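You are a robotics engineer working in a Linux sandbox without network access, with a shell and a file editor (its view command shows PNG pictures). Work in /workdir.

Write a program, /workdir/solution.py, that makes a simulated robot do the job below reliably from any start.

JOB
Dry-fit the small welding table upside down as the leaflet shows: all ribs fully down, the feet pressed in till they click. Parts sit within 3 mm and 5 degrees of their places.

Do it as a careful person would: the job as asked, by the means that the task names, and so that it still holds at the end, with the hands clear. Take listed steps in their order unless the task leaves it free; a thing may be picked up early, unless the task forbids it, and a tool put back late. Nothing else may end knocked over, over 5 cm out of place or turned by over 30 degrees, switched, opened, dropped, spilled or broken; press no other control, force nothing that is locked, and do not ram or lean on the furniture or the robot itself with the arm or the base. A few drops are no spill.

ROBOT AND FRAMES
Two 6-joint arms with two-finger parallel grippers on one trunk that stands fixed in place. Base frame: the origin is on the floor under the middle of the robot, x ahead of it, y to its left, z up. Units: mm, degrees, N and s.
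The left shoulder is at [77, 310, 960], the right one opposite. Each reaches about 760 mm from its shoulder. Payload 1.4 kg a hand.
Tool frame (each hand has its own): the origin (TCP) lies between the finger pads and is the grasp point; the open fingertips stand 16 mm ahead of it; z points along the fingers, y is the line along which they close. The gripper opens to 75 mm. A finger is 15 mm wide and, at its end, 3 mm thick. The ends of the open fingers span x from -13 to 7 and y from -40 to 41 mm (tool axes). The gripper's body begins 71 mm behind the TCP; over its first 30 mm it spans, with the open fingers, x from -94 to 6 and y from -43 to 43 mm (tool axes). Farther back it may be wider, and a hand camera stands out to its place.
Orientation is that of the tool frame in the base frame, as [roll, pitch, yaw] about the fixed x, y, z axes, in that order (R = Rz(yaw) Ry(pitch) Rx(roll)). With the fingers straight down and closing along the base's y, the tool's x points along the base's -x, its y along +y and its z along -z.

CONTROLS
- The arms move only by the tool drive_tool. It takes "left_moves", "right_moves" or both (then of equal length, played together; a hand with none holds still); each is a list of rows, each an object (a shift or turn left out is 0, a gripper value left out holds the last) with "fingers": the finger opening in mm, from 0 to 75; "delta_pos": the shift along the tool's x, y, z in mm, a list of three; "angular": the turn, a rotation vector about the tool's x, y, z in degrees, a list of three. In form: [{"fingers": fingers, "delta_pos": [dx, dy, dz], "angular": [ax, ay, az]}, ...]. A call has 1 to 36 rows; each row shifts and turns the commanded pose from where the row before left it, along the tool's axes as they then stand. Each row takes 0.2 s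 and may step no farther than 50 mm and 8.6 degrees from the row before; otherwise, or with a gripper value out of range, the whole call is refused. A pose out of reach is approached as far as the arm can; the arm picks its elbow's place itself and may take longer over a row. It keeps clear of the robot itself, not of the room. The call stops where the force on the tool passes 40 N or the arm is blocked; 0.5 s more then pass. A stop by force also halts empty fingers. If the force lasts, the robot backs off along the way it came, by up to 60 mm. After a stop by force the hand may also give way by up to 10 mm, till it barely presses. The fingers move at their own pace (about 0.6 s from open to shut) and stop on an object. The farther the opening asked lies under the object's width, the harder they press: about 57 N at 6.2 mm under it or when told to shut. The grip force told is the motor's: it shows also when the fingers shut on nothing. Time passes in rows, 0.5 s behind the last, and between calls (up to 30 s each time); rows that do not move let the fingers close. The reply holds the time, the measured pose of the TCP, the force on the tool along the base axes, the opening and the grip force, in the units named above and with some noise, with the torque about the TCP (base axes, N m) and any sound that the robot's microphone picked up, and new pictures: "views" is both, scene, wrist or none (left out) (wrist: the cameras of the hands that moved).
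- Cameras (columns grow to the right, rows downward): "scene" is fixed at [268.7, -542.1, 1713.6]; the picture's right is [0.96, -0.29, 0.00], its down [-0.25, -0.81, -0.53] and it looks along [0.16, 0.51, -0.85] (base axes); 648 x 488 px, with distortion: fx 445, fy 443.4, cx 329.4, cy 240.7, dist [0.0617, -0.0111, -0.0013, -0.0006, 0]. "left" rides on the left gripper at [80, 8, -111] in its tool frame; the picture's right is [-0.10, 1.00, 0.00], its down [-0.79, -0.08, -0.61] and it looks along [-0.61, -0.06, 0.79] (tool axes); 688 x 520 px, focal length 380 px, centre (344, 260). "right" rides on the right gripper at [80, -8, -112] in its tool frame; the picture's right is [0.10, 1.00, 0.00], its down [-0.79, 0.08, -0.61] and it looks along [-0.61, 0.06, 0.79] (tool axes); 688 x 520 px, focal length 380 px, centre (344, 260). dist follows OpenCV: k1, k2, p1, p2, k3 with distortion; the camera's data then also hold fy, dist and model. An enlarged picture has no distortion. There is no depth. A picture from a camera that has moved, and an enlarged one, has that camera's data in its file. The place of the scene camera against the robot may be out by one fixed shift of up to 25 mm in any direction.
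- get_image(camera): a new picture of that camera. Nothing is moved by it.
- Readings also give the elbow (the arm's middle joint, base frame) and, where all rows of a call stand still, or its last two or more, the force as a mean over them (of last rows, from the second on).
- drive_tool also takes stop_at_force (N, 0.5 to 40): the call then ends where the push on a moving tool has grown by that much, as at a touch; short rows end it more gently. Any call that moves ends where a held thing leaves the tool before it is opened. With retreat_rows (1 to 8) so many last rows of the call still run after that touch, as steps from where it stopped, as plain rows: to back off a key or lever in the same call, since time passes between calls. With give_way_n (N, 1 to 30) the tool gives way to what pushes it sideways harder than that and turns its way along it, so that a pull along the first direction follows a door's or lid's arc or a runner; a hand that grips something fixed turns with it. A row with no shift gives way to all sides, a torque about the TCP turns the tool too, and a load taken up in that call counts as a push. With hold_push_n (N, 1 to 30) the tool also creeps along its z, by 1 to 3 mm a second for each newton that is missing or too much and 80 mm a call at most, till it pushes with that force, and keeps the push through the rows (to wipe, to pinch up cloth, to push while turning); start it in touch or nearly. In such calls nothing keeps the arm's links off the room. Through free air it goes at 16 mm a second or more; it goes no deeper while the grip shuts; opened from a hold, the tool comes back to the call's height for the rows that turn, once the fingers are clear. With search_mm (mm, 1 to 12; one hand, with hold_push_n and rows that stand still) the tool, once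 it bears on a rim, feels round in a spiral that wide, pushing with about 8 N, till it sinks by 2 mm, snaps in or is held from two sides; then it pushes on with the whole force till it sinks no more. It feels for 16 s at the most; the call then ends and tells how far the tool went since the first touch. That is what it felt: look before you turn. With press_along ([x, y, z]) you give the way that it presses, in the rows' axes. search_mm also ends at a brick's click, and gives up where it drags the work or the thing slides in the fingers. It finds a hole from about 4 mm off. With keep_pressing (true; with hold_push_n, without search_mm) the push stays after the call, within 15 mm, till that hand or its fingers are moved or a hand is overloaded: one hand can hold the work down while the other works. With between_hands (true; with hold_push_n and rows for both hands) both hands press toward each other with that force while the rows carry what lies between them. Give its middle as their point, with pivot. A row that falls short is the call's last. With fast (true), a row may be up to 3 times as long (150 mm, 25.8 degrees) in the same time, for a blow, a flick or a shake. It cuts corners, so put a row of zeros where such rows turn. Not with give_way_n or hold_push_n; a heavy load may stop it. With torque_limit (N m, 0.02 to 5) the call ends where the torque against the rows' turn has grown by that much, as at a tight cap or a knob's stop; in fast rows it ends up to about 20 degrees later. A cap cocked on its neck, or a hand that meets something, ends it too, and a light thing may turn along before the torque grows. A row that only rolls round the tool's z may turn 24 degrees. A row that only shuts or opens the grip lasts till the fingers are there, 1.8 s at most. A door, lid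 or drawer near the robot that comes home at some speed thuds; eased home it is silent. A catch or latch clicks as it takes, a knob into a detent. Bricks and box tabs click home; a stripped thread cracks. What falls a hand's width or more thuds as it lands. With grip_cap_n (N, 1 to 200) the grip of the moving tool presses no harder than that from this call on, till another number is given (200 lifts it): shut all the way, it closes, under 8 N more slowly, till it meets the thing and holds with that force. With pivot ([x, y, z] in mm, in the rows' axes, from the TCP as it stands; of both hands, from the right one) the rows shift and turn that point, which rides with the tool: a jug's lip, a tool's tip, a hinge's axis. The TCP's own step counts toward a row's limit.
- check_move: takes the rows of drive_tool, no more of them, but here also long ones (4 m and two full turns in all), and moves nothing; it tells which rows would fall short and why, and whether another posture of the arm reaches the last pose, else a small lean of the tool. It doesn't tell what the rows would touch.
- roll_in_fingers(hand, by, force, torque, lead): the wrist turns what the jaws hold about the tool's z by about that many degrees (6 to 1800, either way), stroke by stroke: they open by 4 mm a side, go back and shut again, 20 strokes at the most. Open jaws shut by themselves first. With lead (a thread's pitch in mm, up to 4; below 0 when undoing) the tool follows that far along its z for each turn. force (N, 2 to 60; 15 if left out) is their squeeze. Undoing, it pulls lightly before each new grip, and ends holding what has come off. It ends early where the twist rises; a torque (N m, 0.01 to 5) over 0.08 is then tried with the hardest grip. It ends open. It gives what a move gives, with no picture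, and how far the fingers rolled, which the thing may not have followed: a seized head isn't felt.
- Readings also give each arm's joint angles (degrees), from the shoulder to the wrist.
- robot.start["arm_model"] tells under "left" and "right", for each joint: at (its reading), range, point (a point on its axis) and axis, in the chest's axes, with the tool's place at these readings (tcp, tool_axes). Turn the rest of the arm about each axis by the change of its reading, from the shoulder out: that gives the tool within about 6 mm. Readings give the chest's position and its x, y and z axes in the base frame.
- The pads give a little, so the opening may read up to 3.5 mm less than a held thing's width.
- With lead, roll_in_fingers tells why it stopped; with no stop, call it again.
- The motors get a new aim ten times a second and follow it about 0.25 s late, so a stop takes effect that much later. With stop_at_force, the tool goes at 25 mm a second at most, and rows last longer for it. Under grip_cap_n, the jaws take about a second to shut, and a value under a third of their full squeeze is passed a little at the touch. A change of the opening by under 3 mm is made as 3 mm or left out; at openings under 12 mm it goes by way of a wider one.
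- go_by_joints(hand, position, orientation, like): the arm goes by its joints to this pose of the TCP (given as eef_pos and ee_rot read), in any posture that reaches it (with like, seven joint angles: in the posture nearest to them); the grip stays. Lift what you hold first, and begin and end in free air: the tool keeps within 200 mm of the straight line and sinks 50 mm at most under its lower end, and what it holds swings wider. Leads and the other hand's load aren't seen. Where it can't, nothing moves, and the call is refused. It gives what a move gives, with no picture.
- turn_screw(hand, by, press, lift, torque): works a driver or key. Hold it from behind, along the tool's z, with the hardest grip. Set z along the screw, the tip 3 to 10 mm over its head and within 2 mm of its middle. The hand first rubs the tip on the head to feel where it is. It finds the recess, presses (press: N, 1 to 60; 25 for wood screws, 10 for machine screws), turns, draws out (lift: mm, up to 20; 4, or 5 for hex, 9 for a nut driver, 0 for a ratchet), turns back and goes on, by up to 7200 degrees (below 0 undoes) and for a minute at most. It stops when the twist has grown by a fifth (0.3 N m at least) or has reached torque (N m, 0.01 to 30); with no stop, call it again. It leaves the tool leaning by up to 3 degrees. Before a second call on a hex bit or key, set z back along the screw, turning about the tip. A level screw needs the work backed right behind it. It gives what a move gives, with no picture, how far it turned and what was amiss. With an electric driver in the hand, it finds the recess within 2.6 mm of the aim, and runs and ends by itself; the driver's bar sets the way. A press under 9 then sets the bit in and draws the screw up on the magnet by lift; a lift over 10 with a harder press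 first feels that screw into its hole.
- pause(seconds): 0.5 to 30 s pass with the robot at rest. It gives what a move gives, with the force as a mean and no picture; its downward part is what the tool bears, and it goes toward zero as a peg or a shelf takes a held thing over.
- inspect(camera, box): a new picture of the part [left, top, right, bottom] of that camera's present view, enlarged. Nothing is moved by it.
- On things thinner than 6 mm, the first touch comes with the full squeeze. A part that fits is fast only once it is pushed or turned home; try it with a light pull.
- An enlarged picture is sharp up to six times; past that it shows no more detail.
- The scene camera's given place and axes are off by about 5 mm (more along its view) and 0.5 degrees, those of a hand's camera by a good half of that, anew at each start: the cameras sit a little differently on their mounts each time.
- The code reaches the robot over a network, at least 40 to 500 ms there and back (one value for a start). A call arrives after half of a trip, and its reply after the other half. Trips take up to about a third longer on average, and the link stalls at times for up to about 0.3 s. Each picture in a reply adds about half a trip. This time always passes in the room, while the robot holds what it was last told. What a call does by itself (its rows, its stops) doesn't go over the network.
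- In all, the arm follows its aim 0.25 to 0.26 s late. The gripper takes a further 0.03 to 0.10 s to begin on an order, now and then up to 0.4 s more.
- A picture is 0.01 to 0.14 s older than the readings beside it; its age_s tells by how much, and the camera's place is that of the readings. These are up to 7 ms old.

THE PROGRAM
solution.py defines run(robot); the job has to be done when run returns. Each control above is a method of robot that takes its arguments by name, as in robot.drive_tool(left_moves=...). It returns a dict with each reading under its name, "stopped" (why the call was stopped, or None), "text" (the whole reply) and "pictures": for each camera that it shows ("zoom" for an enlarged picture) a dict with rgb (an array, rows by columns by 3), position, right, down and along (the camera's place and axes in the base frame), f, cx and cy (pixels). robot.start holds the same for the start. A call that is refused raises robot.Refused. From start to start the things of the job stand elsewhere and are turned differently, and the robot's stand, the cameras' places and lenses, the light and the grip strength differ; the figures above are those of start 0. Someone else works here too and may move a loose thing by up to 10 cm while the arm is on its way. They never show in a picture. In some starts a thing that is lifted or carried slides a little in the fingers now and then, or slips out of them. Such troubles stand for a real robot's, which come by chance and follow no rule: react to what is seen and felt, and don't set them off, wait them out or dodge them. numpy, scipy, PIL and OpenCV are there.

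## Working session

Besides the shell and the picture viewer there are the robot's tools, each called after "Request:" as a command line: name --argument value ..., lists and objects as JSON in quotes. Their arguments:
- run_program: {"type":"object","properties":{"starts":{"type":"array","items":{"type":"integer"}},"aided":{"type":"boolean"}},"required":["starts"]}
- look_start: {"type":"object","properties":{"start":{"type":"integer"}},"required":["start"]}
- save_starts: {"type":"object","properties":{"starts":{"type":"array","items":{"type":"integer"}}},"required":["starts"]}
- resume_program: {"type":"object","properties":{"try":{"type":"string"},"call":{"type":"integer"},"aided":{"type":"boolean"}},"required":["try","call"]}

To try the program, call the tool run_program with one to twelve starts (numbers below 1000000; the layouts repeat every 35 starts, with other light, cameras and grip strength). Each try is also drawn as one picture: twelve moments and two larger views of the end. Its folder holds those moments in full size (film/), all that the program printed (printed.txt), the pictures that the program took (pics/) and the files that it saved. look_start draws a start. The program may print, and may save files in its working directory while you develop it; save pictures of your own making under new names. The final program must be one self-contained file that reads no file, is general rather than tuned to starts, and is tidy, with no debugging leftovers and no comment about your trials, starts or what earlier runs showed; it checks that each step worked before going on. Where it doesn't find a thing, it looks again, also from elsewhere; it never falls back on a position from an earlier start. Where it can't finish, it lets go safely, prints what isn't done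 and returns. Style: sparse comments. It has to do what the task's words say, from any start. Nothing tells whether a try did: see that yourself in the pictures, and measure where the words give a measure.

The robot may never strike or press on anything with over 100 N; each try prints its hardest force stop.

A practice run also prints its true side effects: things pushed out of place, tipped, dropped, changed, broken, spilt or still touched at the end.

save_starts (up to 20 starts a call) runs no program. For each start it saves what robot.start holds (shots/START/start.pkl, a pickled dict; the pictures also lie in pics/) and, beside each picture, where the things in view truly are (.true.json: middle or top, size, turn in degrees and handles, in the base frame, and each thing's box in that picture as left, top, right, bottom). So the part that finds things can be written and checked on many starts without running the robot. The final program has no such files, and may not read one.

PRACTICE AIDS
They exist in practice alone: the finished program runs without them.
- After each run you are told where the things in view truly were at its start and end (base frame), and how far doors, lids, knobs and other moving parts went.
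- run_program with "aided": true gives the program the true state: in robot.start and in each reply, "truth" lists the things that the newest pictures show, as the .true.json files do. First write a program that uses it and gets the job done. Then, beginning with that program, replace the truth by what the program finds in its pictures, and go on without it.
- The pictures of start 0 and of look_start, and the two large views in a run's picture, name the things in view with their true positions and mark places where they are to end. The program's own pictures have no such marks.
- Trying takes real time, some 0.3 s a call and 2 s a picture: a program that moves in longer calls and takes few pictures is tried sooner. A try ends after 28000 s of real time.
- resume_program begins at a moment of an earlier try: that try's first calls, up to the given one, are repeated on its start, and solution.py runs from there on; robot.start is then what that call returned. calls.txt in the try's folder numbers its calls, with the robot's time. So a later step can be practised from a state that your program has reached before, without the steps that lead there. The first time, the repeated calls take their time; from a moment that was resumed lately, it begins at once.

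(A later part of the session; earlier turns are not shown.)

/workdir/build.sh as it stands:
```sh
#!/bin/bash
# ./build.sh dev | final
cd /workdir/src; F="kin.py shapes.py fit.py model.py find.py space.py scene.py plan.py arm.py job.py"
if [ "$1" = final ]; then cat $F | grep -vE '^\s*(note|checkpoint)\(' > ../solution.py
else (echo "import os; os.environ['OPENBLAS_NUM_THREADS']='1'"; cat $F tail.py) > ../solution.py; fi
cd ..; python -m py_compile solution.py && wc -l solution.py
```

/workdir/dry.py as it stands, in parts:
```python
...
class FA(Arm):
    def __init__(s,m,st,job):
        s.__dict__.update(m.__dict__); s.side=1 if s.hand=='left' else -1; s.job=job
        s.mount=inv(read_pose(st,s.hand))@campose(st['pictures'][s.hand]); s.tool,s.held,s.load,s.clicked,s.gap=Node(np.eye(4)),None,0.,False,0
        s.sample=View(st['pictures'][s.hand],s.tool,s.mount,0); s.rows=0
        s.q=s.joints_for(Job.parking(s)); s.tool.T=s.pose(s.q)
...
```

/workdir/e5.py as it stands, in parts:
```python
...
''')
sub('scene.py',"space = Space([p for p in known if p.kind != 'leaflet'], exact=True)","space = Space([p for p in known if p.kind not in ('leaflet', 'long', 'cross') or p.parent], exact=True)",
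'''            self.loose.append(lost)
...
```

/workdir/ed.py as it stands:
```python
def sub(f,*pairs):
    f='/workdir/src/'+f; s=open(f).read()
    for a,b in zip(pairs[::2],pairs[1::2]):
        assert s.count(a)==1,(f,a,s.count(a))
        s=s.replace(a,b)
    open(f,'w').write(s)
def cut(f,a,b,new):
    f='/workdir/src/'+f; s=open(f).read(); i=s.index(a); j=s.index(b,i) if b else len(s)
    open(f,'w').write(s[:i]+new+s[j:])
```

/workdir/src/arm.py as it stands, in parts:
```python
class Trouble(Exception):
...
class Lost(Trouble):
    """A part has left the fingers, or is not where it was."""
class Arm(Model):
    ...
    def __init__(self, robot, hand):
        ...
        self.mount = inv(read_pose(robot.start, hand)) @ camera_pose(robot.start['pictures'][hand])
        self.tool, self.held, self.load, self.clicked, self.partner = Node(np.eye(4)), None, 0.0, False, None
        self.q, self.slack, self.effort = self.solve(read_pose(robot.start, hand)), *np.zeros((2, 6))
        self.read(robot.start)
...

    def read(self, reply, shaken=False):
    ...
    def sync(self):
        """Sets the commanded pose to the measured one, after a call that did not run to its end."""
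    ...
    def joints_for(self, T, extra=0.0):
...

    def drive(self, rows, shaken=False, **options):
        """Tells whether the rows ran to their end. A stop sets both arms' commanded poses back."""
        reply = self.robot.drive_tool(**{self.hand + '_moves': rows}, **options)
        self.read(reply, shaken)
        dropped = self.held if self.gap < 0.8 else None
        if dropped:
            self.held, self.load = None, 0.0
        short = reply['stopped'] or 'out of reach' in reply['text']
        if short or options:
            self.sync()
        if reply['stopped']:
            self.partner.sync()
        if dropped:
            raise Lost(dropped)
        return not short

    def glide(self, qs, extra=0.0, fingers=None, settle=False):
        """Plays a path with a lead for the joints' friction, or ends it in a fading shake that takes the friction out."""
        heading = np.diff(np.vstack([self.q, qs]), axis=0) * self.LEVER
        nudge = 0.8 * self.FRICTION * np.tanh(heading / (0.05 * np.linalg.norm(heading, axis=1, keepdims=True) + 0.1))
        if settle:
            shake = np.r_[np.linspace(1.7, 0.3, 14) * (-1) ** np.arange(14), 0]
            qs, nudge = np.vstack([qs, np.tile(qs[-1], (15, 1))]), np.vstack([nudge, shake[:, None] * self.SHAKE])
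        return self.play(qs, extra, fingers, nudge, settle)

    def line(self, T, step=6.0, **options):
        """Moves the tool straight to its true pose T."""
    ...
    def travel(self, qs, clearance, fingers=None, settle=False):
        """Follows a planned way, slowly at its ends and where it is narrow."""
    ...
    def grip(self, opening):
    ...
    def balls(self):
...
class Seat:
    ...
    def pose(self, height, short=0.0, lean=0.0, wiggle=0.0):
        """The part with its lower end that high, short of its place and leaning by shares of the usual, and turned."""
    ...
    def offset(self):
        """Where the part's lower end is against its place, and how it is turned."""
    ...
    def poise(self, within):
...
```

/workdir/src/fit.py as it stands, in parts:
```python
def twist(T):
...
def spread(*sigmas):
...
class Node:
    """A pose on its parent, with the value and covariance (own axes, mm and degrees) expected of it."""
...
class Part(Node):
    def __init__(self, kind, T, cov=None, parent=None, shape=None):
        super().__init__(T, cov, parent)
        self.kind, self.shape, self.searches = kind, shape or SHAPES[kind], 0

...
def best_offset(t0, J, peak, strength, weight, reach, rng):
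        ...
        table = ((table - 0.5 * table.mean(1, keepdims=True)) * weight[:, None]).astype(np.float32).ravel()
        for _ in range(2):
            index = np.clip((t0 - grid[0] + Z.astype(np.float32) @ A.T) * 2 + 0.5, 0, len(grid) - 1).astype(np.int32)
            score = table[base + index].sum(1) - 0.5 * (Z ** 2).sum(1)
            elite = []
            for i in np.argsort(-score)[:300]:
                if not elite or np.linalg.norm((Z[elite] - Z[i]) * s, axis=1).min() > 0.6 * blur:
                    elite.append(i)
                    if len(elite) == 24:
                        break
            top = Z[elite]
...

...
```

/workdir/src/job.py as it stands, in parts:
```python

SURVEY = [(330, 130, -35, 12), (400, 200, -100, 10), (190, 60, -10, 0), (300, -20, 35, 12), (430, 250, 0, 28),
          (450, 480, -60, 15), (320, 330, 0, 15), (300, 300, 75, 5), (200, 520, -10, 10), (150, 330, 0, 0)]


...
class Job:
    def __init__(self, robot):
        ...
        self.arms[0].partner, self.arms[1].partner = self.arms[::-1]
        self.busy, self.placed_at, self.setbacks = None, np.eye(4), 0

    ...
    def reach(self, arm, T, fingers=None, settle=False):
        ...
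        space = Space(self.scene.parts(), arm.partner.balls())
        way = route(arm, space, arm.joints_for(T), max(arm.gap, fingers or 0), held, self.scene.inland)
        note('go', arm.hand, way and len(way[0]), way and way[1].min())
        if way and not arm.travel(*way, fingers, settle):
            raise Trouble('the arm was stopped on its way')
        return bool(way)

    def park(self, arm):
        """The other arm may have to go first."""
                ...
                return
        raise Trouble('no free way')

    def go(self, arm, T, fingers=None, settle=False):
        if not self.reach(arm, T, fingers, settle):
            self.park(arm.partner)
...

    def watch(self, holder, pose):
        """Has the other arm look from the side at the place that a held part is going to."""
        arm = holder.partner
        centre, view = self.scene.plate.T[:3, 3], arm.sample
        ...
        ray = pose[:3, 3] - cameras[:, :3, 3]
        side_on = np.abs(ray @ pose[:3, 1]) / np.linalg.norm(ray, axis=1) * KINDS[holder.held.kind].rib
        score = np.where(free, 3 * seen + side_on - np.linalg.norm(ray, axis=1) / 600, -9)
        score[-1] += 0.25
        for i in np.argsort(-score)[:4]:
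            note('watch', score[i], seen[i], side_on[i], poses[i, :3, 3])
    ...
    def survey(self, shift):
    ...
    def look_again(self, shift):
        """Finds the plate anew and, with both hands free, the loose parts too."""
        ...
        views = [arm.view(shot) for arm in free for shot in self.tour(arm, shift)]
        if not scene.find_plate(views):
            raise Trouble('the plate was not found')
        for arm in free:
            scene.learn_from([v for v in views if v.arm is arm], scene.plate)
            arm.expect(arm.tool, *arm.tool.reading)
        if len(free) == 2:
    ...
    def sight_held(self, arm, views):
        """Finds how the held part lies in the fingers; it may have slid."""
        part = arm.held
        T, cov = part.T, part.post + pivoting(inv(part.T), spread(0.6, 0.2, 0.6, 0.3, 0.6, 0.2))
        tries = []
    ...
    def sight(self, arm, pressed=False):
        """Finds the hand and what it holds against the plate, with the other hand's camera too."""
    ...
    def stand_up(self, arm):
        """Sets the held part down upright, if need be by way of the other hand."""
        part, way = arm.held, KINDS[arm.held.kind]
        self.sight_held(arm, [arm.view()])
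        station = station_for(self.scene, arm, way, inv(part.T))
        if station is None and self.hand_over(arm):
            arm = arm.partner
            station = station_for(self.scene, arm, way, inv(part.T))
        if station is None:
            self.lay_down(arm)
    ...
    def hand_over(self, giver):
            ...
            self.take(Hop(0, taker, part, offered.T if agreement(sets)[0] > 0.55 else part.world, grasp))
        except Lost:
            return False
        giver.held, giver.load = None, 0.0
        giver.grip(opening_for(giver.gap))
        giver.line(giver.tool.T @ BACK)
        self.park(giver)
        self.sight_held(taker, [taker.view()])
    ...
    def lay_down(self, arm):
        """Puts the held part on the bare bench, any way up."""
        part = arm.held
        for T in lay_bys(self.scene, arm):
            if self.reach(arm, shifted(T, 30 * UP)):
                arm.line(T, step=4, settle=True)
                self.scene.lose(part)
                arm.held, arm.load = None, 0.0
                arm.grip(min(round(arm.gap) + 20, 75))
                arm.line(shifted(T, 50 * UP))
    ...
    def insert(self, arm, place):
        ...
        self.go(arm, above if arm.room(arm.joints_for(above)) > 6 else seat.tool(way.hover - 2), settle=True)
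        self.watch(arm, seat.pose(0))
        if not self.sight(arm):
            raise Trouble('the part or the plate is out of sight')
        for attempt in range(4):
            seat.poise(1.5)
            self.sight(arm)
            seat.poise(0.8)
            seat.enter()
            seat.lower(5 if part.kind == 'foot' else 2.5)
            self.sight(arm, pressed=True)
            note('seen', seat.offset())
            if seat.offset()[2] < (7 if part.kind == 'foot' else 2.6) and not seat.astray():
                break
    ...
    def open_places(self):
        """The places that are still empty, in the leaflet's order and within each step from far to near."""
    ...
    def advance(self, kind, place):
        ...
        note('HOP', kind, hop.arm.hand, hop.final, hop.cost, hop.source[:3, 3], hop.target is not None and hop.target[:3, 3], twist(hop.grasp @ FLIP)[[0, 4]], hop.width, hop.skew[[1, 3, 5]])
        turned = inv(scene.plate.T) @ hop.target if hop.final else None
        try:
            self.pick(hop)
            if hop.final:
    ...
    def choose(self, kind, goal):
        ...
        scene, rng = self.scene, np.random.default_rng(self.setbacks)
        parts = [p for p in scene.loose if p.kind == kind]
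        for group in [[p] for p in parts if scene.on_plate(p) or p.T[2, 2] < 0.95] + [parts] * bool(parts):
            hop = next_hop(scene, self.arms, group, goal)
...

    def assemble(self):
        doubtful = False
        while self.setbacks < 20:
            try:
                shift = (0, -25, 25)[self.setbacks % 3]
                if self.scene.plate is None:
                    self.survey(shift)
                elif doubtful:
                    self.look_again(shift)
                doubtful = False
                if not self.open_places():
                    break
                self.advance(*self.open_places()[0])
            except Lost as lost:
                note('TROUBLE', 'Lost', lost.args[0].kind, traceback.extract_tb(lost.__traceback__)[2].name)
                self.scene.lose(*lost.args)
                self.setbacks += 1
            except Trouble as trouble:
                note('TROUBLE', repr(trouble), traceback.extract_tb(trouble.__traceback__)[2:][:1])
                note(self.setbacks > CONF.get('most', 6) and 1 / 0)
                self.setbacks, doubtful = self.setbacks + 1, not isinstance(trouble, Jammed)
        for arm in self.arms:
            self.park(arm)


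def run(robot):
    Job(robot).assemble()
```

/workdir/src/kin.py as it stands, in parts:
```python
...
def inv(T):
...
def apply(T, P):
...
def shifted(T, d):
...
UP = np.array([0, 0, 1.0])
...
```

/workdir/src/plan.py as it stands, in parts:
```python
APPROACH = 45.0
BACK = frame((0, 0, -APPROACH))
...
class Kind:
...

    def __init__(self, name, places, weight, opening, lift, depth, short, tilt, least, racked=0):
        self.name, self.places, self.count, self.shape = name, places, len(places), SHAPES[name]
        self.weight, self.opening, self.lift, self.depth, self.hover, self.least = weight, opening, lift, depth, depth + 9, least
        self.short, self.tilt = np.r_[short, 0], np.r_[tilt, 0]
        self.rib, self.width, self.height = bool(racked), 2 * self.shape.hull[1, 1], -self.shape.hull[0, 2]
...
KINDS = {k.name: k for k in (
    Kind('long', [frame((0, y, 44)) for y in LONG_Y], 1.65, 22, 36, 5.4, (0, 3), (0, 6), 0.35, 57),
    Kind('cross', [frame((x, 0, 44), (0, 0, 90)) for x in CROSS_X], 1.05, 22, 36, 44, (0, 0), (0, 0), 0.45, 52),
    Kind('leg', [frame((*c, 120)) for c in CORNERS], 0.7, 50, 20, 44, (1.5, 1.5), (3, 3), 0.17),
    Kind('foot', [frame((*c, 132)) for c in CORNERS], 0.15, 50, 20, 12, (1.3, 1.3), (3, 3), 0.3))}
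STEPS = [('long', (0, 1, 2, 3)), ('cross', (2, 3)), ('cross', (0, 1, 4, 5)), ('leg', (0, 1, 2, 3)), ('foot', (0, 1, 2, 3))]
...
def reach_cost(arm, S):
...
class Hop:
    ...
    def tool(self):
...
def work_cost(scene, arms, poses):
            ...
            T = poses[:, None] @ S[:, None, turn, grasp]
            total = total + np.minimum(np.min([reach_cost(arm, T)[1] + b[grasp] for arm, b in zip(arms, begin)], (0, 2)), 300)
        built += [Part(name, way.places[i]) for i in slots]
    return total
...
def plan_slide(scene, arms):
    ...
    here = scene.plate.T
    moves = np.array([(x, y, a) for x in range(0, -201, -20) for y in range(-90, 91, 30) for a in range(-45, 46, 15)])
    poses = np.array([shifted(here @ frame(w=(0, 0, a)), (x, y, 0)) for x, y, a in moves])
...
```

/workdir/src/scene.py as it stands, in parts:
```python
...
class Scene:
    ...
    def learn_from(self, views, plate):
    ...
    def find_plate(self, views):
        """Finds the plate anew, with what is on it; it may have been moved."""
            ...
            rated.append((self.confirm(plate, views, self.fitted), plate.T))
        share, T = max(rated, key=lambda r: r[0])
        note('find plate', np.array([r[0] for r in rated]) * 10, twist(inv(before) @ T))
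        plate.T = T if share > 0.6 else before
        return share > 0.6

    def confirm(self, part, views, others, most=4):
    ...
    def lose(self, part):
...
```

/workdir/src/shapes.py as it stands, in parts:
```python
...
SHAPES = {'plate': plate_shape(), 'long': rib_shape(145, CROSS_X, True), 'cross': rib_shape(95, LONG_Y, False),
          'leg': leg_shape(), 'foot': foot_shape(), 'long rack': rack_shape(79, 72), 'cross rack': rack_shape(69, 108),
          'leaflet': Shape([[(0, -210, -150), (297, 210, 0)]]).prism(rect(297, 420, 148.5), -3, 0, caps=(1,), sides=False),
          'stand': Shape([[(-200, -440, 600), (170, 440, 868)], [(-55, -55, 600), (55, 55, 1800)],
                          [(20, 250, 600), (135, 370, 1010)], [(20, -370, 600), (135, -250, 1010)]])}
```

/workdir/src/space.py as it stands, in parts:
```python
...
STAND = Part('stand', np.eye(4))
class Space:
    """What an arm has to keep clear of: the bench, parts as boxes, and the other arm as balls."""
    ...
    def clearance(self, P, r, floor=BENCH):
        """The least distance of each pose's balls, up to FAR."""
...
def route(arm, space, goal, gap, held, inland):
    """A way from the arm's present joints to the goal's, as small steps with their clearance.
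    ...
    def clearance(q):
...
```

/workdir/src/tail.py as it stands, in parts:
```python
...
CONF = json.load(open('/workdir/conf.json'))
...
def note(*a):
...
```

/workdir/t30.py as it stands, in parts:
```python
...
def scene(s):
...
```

```bash
cd /workdir && grep -E 'find plate|slide|ASIDE' runs/034_start47/log.txt runs/034_start38/log.txt | cut -c1-150; cat src/shapes.py | tail -45; sed -n 1,100p src/find.py
```

```text
runs/034_start47/log.txt:50 87 slide 508.02 112.78 138.59
runs/034_start47/log.txt:101 197 find plate [2.8 8.9 6.3 5.3 5.0] [-55.5 35.1 0.0 -0.0 0.0 -0.0]
runs/034_start47/log.txt:101 197 slide 157.40 104.57 129.06
runs/034_start47/log.txt:101 197 ASIDE foot [338.1 2.4 764.7] [370.0 -260.0 764.0]
runs/034_start38/log.txt:50 84 slide 145.46 98.24 114.61
runs/034_start38/log.txt:101 191 find plate [2.1 8.9 5.2 4.4 5.0] [-39.1 -31.6 0.0 0.0 0.0 0.0]
runs/034_start38/log.txt:101 191 slide 79.06 79.06 79.06
    s = Shape([[(-150, -100, -6), (150, 100, 0)]]).prism(rect(300, 200), -6, 0, caps=(1,), sides=False)
    for x in (-66, 66):
        for y in LONG_Y:
            s.prism(rect(30.3, 5.3, x, y)[::-1], -6, 0, caps=(1,), sides=False)
    for x in (-66, 0, 66):
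        for y in (-25, 25):
            ring = [(x + 8.0 * np.cos(a), y - 8.0 * np.sin(a)) for a in np.radians(range(0, 360, 30))]
            s.prism(ring, -6, 0, caps=(1,), sides=False)
    return s


def rib_shape(half, notches, up):
    """Origin in the middle of the top edge; the notches open upward (with tabs below) or downward."""
    z, d = (0, -1) if up else (-44, 1)
    cut = [(x + a, z + d * b) for x in notches for a, b in ((-4.3, 0), (-2.8, 3), (-2.8, 22.4), (2.8, 22.4), (2.8, 3), (4.3, 0))]
    tabs = [(x + a, -44 - b) for x in (-66, 66) for a, b in ((-15, 0), (-15, 3.5), (-13.5, 5.4), (13.5, 5.4), (15, 3.5), (15, 0))]
    lower, upper = (tabs, cut) if up else (cut, [])
    outline = [(-half, -44), *lower, (half, -44), (half, 0), *upper[::-1], (-half, 0)]
    ends = [-half, *[x + a for x in notches for a in (-4, 4)], half]
    boxes = [[(a, -2.5, -44), (b, 2.5, 0)] for a, b in zip(ends[::2], ends[1::2])]
    boxes.append([(-half, -2.5, -44 if up else -21.5), (half, 2.5, -22.5 if up else 0)])
    if up:
        boxes += [[(x - 14, -2.5, -49), (x + 14, 2.5, -40)] for x in (-66, 66)]
    return Shape(boxes).prism(outline, -2.5, 2.5, [(1, 0, 0), (0, 0, 1), (0, -1, 0)])


def leg_shape():
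    s = Shape([[(-15, -15, -120), (15, 15, 0)]]).prism(rect(30, 30), -120, 0)
    return s.prism(rect(26, 26)[::-1], -120, 0, caps=(1,), sides=False)


def foot_shape():
    s = Shape([[(-14.8, -14.8, -11.7), (14.8, 14.8, 0)], [(-12.5, -12.5, -24), (12.5, 12.5, -9)]])
    return s.prism(rect(29.6, 29.6), -11.7, -0.2).prism(rect(25, 25), -24, -12, caps=(-1,))


def rack_shape(bar, half):
    return Shape([[(-bar - 11, -half, 0), (bar + 11, half, 8)]] + [[(x - 10, -half, 0), (x + 10, half, 26)] for x in (-bar, bar)])


SHAPES = {'plate': plate_shape(), 'long': rib_shape(145, CROSS_X, True), 'cross': rib_shape(95, LONG_Y, False),
          'leg': leg_shape(), 'foot': foot_shape(), 'long rack': rack_shape(79, 72), 'cross rack': rack_shape(69, 108),
          'leaflet': Shape([[(0, -210, -150), (297, 210, 0)]]).prism(rect(297, 420, 148.5), -3, 0, caps=(1,), sides=False),
          'stand': Shape([[(-200, -440, 600), (170, 440, 868)], [(-55, -55, 600), (55, 55, 1800)],
                          [(20, 250, 600), (135, 370, 1010)], [(20, -370, 600), (135, -250, 1010)]])}


class Grid:
    """A level raster: rows along x, columns along y."""

    def __init__(self, low, high, step):
        self.low, self.step = np.array(low, float), step
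        self.xy = np.dstack(np.meshgrid(*[np.arange(a, b, step) for a, b in zip(low, high)], indexing='ij'))
        self.size = self.xy.shape[:2]

    def index(self, xy):
        return (np.asarray(xy)[..., :2] - self.low) / self.step

    def at(self, values, xy):
        i = np.clip(np.round(self.index(xy)).astype(int), 0, np.array(self.size) - 1)
        return values[i[..., 0], i[..., 1]]

    def rectify(self, view, z):
        """The view's log colours on the level z, and how well it sees each cell."""
        P = apply(inv(view.camera), np.dstack([self.xy, np.full(self.size, z)])).astype(np.float32)
        uv = view.pixels(P).astype(np.float32)
        distance = np.linalg.norm(P, axis=-1)
        seen = cv2.erode((view.shows(uv) & (P[..., 2] > 40)).astype(np.uint8), np.ones((5, 5), np.uint8))
        slope = (view.camera[2, 3] - z) / distance
        weight = seen * (slope > 0.3) * slope * np.minimum(300 / distance, 1) ** 2
        return cv2.remap(view.log, uv, None, cv2.INTER_LINEAR), weight.astype(np.float32)

    def colours(self, views, z):
        """The median of the views' log colours, and where there is one."""
        stack = [self.rectify(v, z) for v in views]
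        count = sum(w > 0.05 for _, w in stack)
        ranked = np.sort([np.where(w[..., None] > 0.05, c, 99) for c, w in stack], 0)
        return np.take_along_axis(ranked, (np.maximum(count - 1, 0) // 2)[None, ..., None], 0)[0], count > 0

    def stamp(self, points, values):
        """The spectrum of a template that has these values at these offsets."""
        out = np.zeros(self.size, np.complex64)
        i = np.round(points[:, :2] / self.step).astype(int) % self.size
        np.add.at(out, (i[:, 0], i[:, 1]), values)
        return np.conj(fft2(out))

    def best(self, field, templates, yaws):
        """For each cell, the best score of the templates and its yaw."""
        spectrum, score, turn = fft2(field), np.full(self.size, -9.0), np.zeros(self.size)
        for yaw in yaws:
            s = ifft2(spectrum * self.stamp(*templates(yaw))).real
            turn, score = np.where(s > score, yaw, turn), np.maximum(s, score)
        return score, turn

    def peaks(self, score, turn, z, apart, count):
        size = 2 * int(apart / self.step) + 1
        i, j = np.nonzero(score >= cv2.dilate(score, np.ones((size, size), np.uint8)))
        order = np.argsort(-score[i, j])[:count]
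        return [(score[a, b], frame((*self.xy[a, b], z), (0, 0, turn[a, b]))) for a, b in zip(i[order], j[order])]


BENCH_GRID = Grid((130, -700), (898, 700), 2.0)


class Mosaic(Grid):
    """The bench from above, as most views agree on it."""

    def __init__(self, views):
        super().__init__((100, -768), (1000, 768), 4.0)
        colours, self.seen = self.colours(views, BENCH + 3)
        self.light = np.minimum(colours[..., 1], 6)
        middle = self.seen & (np.abs(self.xy - (450, 0)) < (200, 500)).all(-1)
        warmth = colours[..., 0] - colours[..., 2]
        steel, wood = np.percentile(warmth[middle], (10, 75))
        self.grey = np.clip((wood - warmth) / (wood - steel), 0, 1)
        self.usual = np.median(self.light[middle])

    def rectangles(self, field, half, yaws, count):
        P = Grid(-np.array(half) - 22, np.array(half) + 23, self.step).xy.reshape(-1, 2)
        inside = np.all(np.abs(P) < half, 1)
        values = np.where(inside, 1 / inside.sum(), -0.7 / (~inside).sum())
        found = self.best(field * self.seen, lambda yaw: (P @ rotm((0, 0, yaw))[:2, :2].T, values), yaws)
        return [T for _, T in self.peaks(*found, BENCH, 40, count)]

    def plates(self):
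        """The plate is an even, grey rectangle on the brown bench."""
        rough = cv2.blur(np.abs(cv2.Laplacian(self.light, cv2.CV_32F)), (5, 5))
        field = self.grey - np.minimum(rough * 2, 0.5) - np.clip(self.light - self.usual - 0.8, 0, 1) - 0.3
        return [shifted(T, (0, 0, 6)) for T in self.rectangles(field, (150, 100), range(0, 180, 3), 4)]

    def leaflet(self):
        """The leaflet is white, and leans back from a straight front edge."""
        white = np.clip(self.light - self.usual - 0.5, 0, 0.4)
        front = np.roll(white, -4, 0) - 2 * np.roll(white, 3, 0)
        T = self.rectangles(front, (5, 210), range(-45, 46, 2), 1)[0]
        return T @ frame(w=(0, -62, 0))

    def bench(self):
        """How far inside the bench's outline each cell lies, and which cells show bare bench."""
        bare = cv2.morphologyEx((self.seen & (self.grey < 0.4)).astype(np.uint8), cv2.MORPH_OPEN, np.ones((5, 5), np.uint8))
        outlines = cv2.findContours(bare, cv2.RETR_EXTERNAL, cv2.CHAIN_APPROX_SIMPLE)[0]
        largest = max(map(cv2.contourArea, outlines))
        hull = cv2.convexHull(np.vstack([c for c in outlines if cv2.contourArea(c) > 0.2 * largest]))
        top = cv2.fillConvexPoly(np.zeros_like(bare), hull, 1)
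        inside, outside = (cv2.distanceTransform(m, cv2.DIST_L2, 5) for m in (top, 1 - top))
```

```bash
cd /workdir && cat > e8.py <<'E'
from ed import *
sub('plan.py',
"def __init__(self, name, places, weight, opening, lift, depth, short, tilt, least, racked=0):",
"def __init__(self, name, places, weight, opening, lift, depth, home, short, tilt, least, racked=0):",
"        self.weight, self.opening, self.lift, self.depth, self.hover, self.least = weight, opening, lift, depth, depth + 9, least\n",
"        self.weight, self.opening, self.lift, self.least = weight, opening, lift, least\n        self.depth, self.home, self.hover = depth, home, depth + 9\n",
"1.65, 22, 36, 5.4, (0, 3)", "1.65, 22, 36, 5.4, 2.6, (0, 3)",
"1.05, 22, 36, 44, (0, 0)", "1.05, 22, 36, 44, 3, (0, 0)",
"0.7, 50, 20, 44, (1.5", "0.7, 50, 20, 44, 7, (1.5",
"0.15, 50, 20, 12, (1.3", "0.15, 50, 20, 12, 7, (1.3",
"""            total = total + np.minimum(np.min([reach_cost(arm, T)[1] + b[grasp] for arm, b in zip(arms, begin)], (0, 2)), 300)
""",
"""            body = apply(T[0].reshape(-1, 4, 4), balls[-16:, :3])
            cramped = 300 * (Space([STAND]).clearance(body, balls[-16:, 3], 0) < 12).reshape(T.shape[1:3])
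            costs = [reach_cost(arm, T)[1] + b[grasp] + cramped for arm, b in zip(arms, begin)]
            total = total + np.minimum(np.min(costs, (0, 2)), 300)
""",
"for x in range(0, -201, -20)", "for x in range(40, -201, -20)",
)
sub('fit.py', "self.kind, self.shape, self.searches = kind, shape or SHAPES[kind], 0", "self.kind, self.shape, self.searches, self.hops = kind, shape or SHAPES[kind], 0, 0")
sub('scene.py',
"""        share, T = max(rated, key=lambda r: r[0])
        note('find plate', np.array([r[0] for r in rated]) * 10, twist(inv(before) @ T))
        plate.T = T if share > 0.6 else before
        return share > 0.6
""",
"""        plate.T = max(rated, key=lambda r: r[0])[1]
        used = [self.learn_from([v for v in views if v.arm is arm], plate) for arm in dict.fromkeys(v.arm for v in views)]
        note('find plate', np.array([r[0] for r in rated]) * 10, twist(inv(before) @ plate.T), used)
        if max(used) < 2:
            plate.T = before
        return max(used) >= 2
""")
cut('arm.py', "    def drive(self, rows", "    def glide", '''    def drive(self, rows, shaken=False, **options):
        """Tells whether the rows ran to their end. A stop sets both arms' commanded poses back."""
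        try:
            reply = self.robot.drive_tool(**{self.hand + '_moves': rows}, **options)
        except self.robot.Refused:
            self.sync()
            raise Trouble('a move was refused')
        self.read(reply, shaken)
        self.bumped = 'left the tool' not in (reply['stopped'] or 'left the tool')
        dropped = [arm.let_go() for arm in (self, self.partner) if arm.held and reply[arm.hand + '_finger_gap'] < 0.8]
        short = reply['stopped'] or 'out of reach' in reply['text']
        if short or options:
            self.sync()
        if reply['stopped']:
            self.partner.sync()
        if dropped:
            raise Lost(dropped[0])
        return not short

    def let_go(self):
        part, self.held, self.load = self.held, None, 0.0
        part.T, part.parent = part.world, None
        return part

''')
sub('arm.py',
"        self.tool, self.held, self.load, self.clicked, self.partner = Node(np.eye(4)), None, 0.0, False, None\n",
"        self.tool, self.held, self.load, self.partner = Node(np.eye(4)), None, 0.0, None\n        self.clicked = self.bumped = False\n",
"""        self.bumped = 'left the tool' not in (reply['stopped'] or 'left the tool')
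""", """        self.bumped = bool(reply['stopped']) and 'left the tool' not in reply['stopped']
""")
sub('job.py',
"""        way = route(arm, space, arm.joints_for(T), max(arm.gap, fingers or 0), held, self.scene.inland)
        note('go', arm.hand, way and len(way[0]), way and way[1].min())
        if way and not arm.travel(*way, fingers, settle):
            raise Trouble('the arm was stopped on its way')
        return bool(way)
""",
"""        for _ in range(2):
            way = route(arm, space, arm.joints_for(T), max(arm.gap, fingers or 0), held, self.scene.inland)
            note('go', arm.hand, way and len(way[0]), way and way[1].min())
            if not way or arm.travel(*way, fingers, settle):
                return bool(way)
            if arm.bumped:
                break
        raise Trouble('the arm was stopped on its way')
""",
"""                return
        raise Trouble('no free way')

    def go""", """                return
        arm.line(arm.tool.T @ BACK if not arm.held else shifted(arm.tool.T, APPROACH * UP))
        raise Trouble('no free way')

    def go""",
"""    def watch(self, holder, pose):
        \"\"\"Has the other arm look from the side at the place that a held part is going to.\"\"\"
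""", """    def watch(self, holder, pose, elsewhere=False):
        \"\"\"Has the other arm look from the side at the place that a held part is going to.\"\"\"
""",
"""        side_on = np.abs(ray @ pose[:3, 1]) / np.linalg.norm(ray, axis=1) * KINDS[holder.held.kind].rib
        score = np.where(free, 3 * seen + side_on - np.linalg.norm(ray, axis=1) / 600, -9)
        score[-1] += 0.25
""", """        side_on = np.abs(ray @ holder.tool.T[:3, 1]) / np.linalg.norm(ray, axis=1) * (holder.held.kind != 'foot')
        score = np.where(free, 3 * seen + side_on - np.linalg.norm(ray, axis=1) / 600, -9)
        score[-1] += 0.25
        score -= elsewhere * (np.linalg.norm(ray - ray[-1], axis=1) < 110)
""",
"""        if not scene.find_plate(views):
            raise Trouble('the plate was not found')
        for arm in free:
            scene.learn_from([v for v in views if v.arm is arm], scene.plate)
            arm.expect""", """        if not scene.find_plate(views):
            raise Trouble('the plate was not found')
        for arm in free:
            arm.expect""",
"""        except Lost:
            return False
        giver.held, giver.load = None, 0.0
""", """        except Lost:
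            if giver.held:
                return False
            raise
        giver.held, giver.load = None, 0.0
""",
"""                self.scene.lose(part)
                arm.held, arm.load = None, 0.0
""", """                self.scene.lose(arm.let_go())
""",
"""        part = arm.held
        for T in lay_bys""", """        for T in lay_bys""",
"""        part, way = arm.held, KINDS[arm.held.kind]
        T = pose @ inv(part.T)
        part.T, part.parent, arm.held, arm.load = pose, None, None, 0.0
        arm.line(T, settle=True)
        note('letting go', twist(inv(T) @ arm.tool.T))
        arm.grip(way.opening)
""", """        T, part = pose @ inv(arm.held.T), arm.let_go()
        part.T = pose
        arm.line(T, settle=True)
        note('letting go', twist(inv(T) @ arm.tool.T))
        arm.grip(KINDS[part.kind].opening)
""",
"""        self.watch(arm, seat.pose(0))
        if not self.sight(arm):
            raise Trouble('the part or the plate is out of sight')
        for attempt in range(4):
            seat.poise(1.5)
""", """        for attempt in range(4):
            if attempt % 2 == 0:
                self.watch(arm, seat.pose(0), attempt > 0)
                part.post = part.post + spread(1, 0, 1, 0, 0.5, 0) * attempt
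                if not self.sight(arm):
                    raise Trouble('the part or the plate is out of sight')
            seat.poise(1.5)
""",
"seat.offset()[2] < (7 if part.kind == 'foot' else 2.6) and", "seat.offset()[2] < way.home and",
"        turned = inv(scene.plate.T) @ hop.target if hop.final else None\n", "        turned = inv(scene.plate.T) @ hop.target if hop.final else None\n        hop.part.hops += 1\n",
"parts = [p for p in scene.loose if p.kind == kind]\n        for group", "parts = [p for p in scene.loose if p.kind == kind and p.hops < 12]\n        for group",
)
cut('job.py', "    def assemble(self):", None, '''    def assemble(self):
        doubtful = False
        while self.open_places() and self.setbacks < 20:
            try:
                shift = (0, -25, 25)[self.setbacks % 3]
                if self.scene.plate is None:
                    self.survey(shift)
                elif doubtful:
                    self.look_again(shift)
                doubtful = False
                self.advance(*self.open_places()[0])
            except Lost as lost:
                note('TROUBLE', 'Lost', lost.args[0].kind, traceback.extract_tb(lost.__traceback__)[2].name)
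                self.scene.lose(*lost.args)
                self.setbacks += 1
            except (Trouble, ValueError, IndexError) as trouble:
                note('TROUBLE', repr(trouble), traceback.extract_tb(trouble.__traceback__)[2:][:1], '' if isinstance(trouble, Trouble) else 'CRASH' + traceback.format_exc())
                note(self.setbacks > CONF.get('most', 6) and 1 / 0)
                self.setbacks, doubtful, self.hitch = self.setbacks + 1, not isinstance(trouble, Jammed), trouble

    def finish(self):
        """Empties the hands, takes them clear and tells what is not done."""
        for arm in self.arms * 2:
            with suppress(Trouble):
                if arm.held:
                    self.lay_down(arm)
                self.park(arm)
        left = Counter(kind for kind, _ in self.open_places())
        if left:
            print('Not fitted:', ', '.join(f'{count} x {NAMES[kind]}' for kind, count in left.items()), f'({self.hitch})')
        else:
            print('The table is dry-fitted.')


def run(robot):
    job = Job(robot)
    try:
        job.assemble()
    finally:
        job.finish()
''')
sub('job.py', "self.busy, self.placed_at, self.setbacks = None, np.eye(4), 0", "self.busy, self.placed_at, self.setbacks, self.hitch = None, np.eye(4), 0, 'parts were lost'",
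"\n\nSURVEY =", "\n\nNAMES = {'long': 'long rib', 'cross': 'cross rib', 'leg': 'leg', 'foot': 'foot'}\nSURVEY =")
E
python e8.py; head -30 src/kin.py
```

```text
from functools import lru_cache

import numpy as np
import cv2
from scipy.fft import fft2, ifft2
from scipy.linalg import block_diag
from scipy.sparse.csgraph import dijkstra
from scipy.spatial import cKDTree
from scipy.spatial.distance import cdist
from scipy.spatial.transform import Rotation as Rot


def rotm(w):
    return cv2.Rodrigues(np.radians(np.asarray(w, float)))[0]


def rotv(R):
    return Rot.from_matrix(R[:3, :3]).as_rotvec(degrees=True)


def frame(p=(0, 0, 0), w=(0, 0, 0)):
    T = np.eye(4)
    T[:3, :3] = rotm(w)
    T[:3, 3] = p
    return T


def spin(axis, angle):
    """Turns about x, y or z, for one angle or a stack of them."""
    a, i, j = np.radians(angle), (axis + 1) % 3, (axis + 2) % 3
```

```bash
cd /workdir && cat > e9.py <<'E'
from ed import *
sub('kin.py', "from functools import lru_cache\n\nimport numpy as np\nimport cv2\n", "from collections import Counter\nfrom contextlib import suppress\nfrom functools import lru_cache\n\nimport cv2\nimport numpy as np\n")
sub('job.py', """        for arm in self.arms * 2:
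            with suppress(Trouble):
                if arm.held:
                    self.lay_down(arm)
""", """        for arm in self.arms * 2 if self.scene.plate else ():
            with suppress(Trouble):
                if arm.held:
                    self.stand_up(arm)
""")
E
python e9.py; sed -i 's/s.tool,s.held,s.load,s.clicked,s.gap=Node(np.eye(4)),None,0.,False,0/s.tool,s.held,s.load,s.clicked,s.gap,s.bumped=Node(np.eye(4)),None,0.,False,0,False/' dry.py; (python dry.py "range(0,18)" 2 > a.txt & python dry.py "range(18,35)" 2 > b.txt; wait); cat a.txt b.txt | sed -E 's/ [lr][0-9] / /g; s/ [lr][0-9] / /g; s/ [lr]1[0-9] / /g; s/ [lr]1[0-9] / /g' | cut -c1-220
```

```text
0 slide[-60.   0.]-45 l5 r7 rows 4571 10s
1 slide[-60.  30.]0 l3 r6 l5 rows 4723 14s
2 r6 r6 rows 4614 15s
3 slide[-40. -30.]-30 l6 r5 r6 lR23> rows 4868 22s
4 slide[-120.   30.]0 r8 r5 l> r7 rows 4909 15s
5 slide[-120.  -30.]-45 l7 l8 l21 l> rows 4858 14s
6 l> r> slide[-140.    0.]15 r4 lR41> rows 5127 15s
7 l4 r4 r7 rows 4543 14s
8 slide[-60.   0.]-15 l5 r6 l6 rows 4731 14s
9 l4 r4 r6 rows 4643 14s
10 l8 rows 4576 13s
11 slide[-100.    0.]15 l4 r5 r4 rows 4671 12s
12 r> slide[-160.  -30.]0 l3 r7 r13 rows 4989 14s
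13 l> slide[-80.   0.]30 l4 r8 l18 r> rows 4949 14s
14 slide[-140.    0.]0 l3 r3 l3 r9 rows 4794 15s
15 l6 r5 r5 rows 4533 14s
17 slide[-140.    0.]0 l3 r4 r4 rows 4786 14s
18 slide[-100.    0.]0 l3 r9 r6 rows 4711 13s
19 r> slide[-100.   60.]0 l7 r5 r9 r4 rows 4913 14s
20 slide[-100.    0.]0 l4 r4 l5 r8 rows 4701 13s
21 slide[-80.  30.]-15 l5 r6 rows 4578 13s
22 slide[-80.  60.]-15 l9 r7 l6 r4 rows 4723 13s
23 slide[-100.   30.]0 l6 r7 l> r4 rows 4843 14s
24 r6 l> r4 rows 4915 15s
25 l5 r7 rows 4550 14s
26 r4 r5 r4 r> rows 4873 19s
27 slide[-40.   0.]15 l4 r4 r6 rows 4713 14s
28 slide[-40.   0.]15 r6 r9 r> l> l9 r8 rows 5164 14s
29 r5 r9 l20 r7 rows 4691 14s
30 l> slide[-40. -30.]15 l4 r5 l5 l6 rows 4853 14s
31 r> slide[-80.   0.]0 l3 l9 r6 rows 4819 15s
32 r4 r7 l> r4 rows 4941 16s
33 slide[-40.  30.]45 l3 r4 r4 rows 4806 13s
34 r4 r4 r5 rows 4597 16s
```

```bash
cd /workdir && for f in runs/02[0-7]*/log.txt runs/03[0-4]*/log.txt; do awk -v f=$f '/ HOP /{k=$4" "$5} / gripped /{t=$2; c=$1; s=""} / go /{s=s" "$4"@"$2-t} /left the tool|TROUBLE Lost.*(pick|insert|set_down|stand_up|object)/{if(c!=lc){print f, k, "dt", $2-t, "calls", $1-c, s, $7,$8; lc=c}}' $f; done | cut -c6-150; grep -n "def parking" -A3 src/job.py >/dev/null
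```

```text
026_start0/log.txt foot right dt 4 calls 2  right@2 row 5
027_start35/log.txt cross right dt 4 calls 2  right@2 row 5
027_start43/log.txt long left dt 2 calls 1  row 8
027_start45/log.txt foot right dt 5 calls 2  right@1 row 9
027_start46/log.txt leg left dt 10 calls 3  right@2 left@6 row 11
033_start46/log.txt leg right dt 220 calls 87  right@2 left@10 Trouble('it@165 left@165 right@169 right@215 row 7
034_start43/log.txt cross right dt 37 calls 14  right@2 go@26 right@33  
034_start43/log.txt cross right dt 2 calls 1   
034_start43/log.txt cross right dt 2 calls 1  row 8
034_start43/log.txt cross right dt 2 calls 1   
034_start46/log.txt cross right dt 4 calls 2  right@2 row 5
034_start50/log.txt long left dt 10 calls 2  left@2 row 35
034_start50/log.txt cross right dt 2 calls 1  row 8
```

```bash
cd /workdir && cat > src/exp_slip.py <<'E'
def inject(robot):
    rng = np.random.default_rng(int(abs(robot.start['left_eef_pos'][0] * 1000 + robot.start['right_eef_pos'][1] * 77)) + CONF.get('seed', 0))
    take, drive, doom = Job.take, Arm.drive, {}
    def doomed(self, hop):
        first = hop.part.parent is None and hop.part.hops <= 1
        take(self, hop)
        doom.clear()
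        if first and rng.random() < CONF['p'].get(hop.part.kind, 0):
            doom[hop.arm] = int(rng.uniform(4, 22) if rng.random() < .6 else rng.uniform(22, 50))
    def slipping(self, rows, shaken=False, **o):
        if self.held and self in doom:
            n = doom[self]
            if n < len(rows):
                del doom[self]
                rows = rows[:n + 3]; rows[n]['fingers'] = min(round(self.gap + 14), 75)
                self.read(self.robot.drive_tool(**{self.hand + '_moves': rows}))
                part = self.let_go()
                note('FORCED', part.kind, part.middle)
                self.sync(); self.grip(0)
                raise Lost(part)
            doom[self] -= len(rows)
        return drive(self, rows, shaken, **o)
    Job.take, Arm.drive = doomed, slipping


def experiment(robot, job=None):
    if CONF.get('p'): inject(robot)
    job = job or Job(robot)
    job.assemble(); job.finish()
E
echo '{"most":9,"exp":"/workdir/src/exp_slip.py","p":{"long":0.2,"cross":0.2,"leg":0.2,"foot":0.3}}' > conf.json; ./build.sh dev
```

```text
2358 solution.py
```

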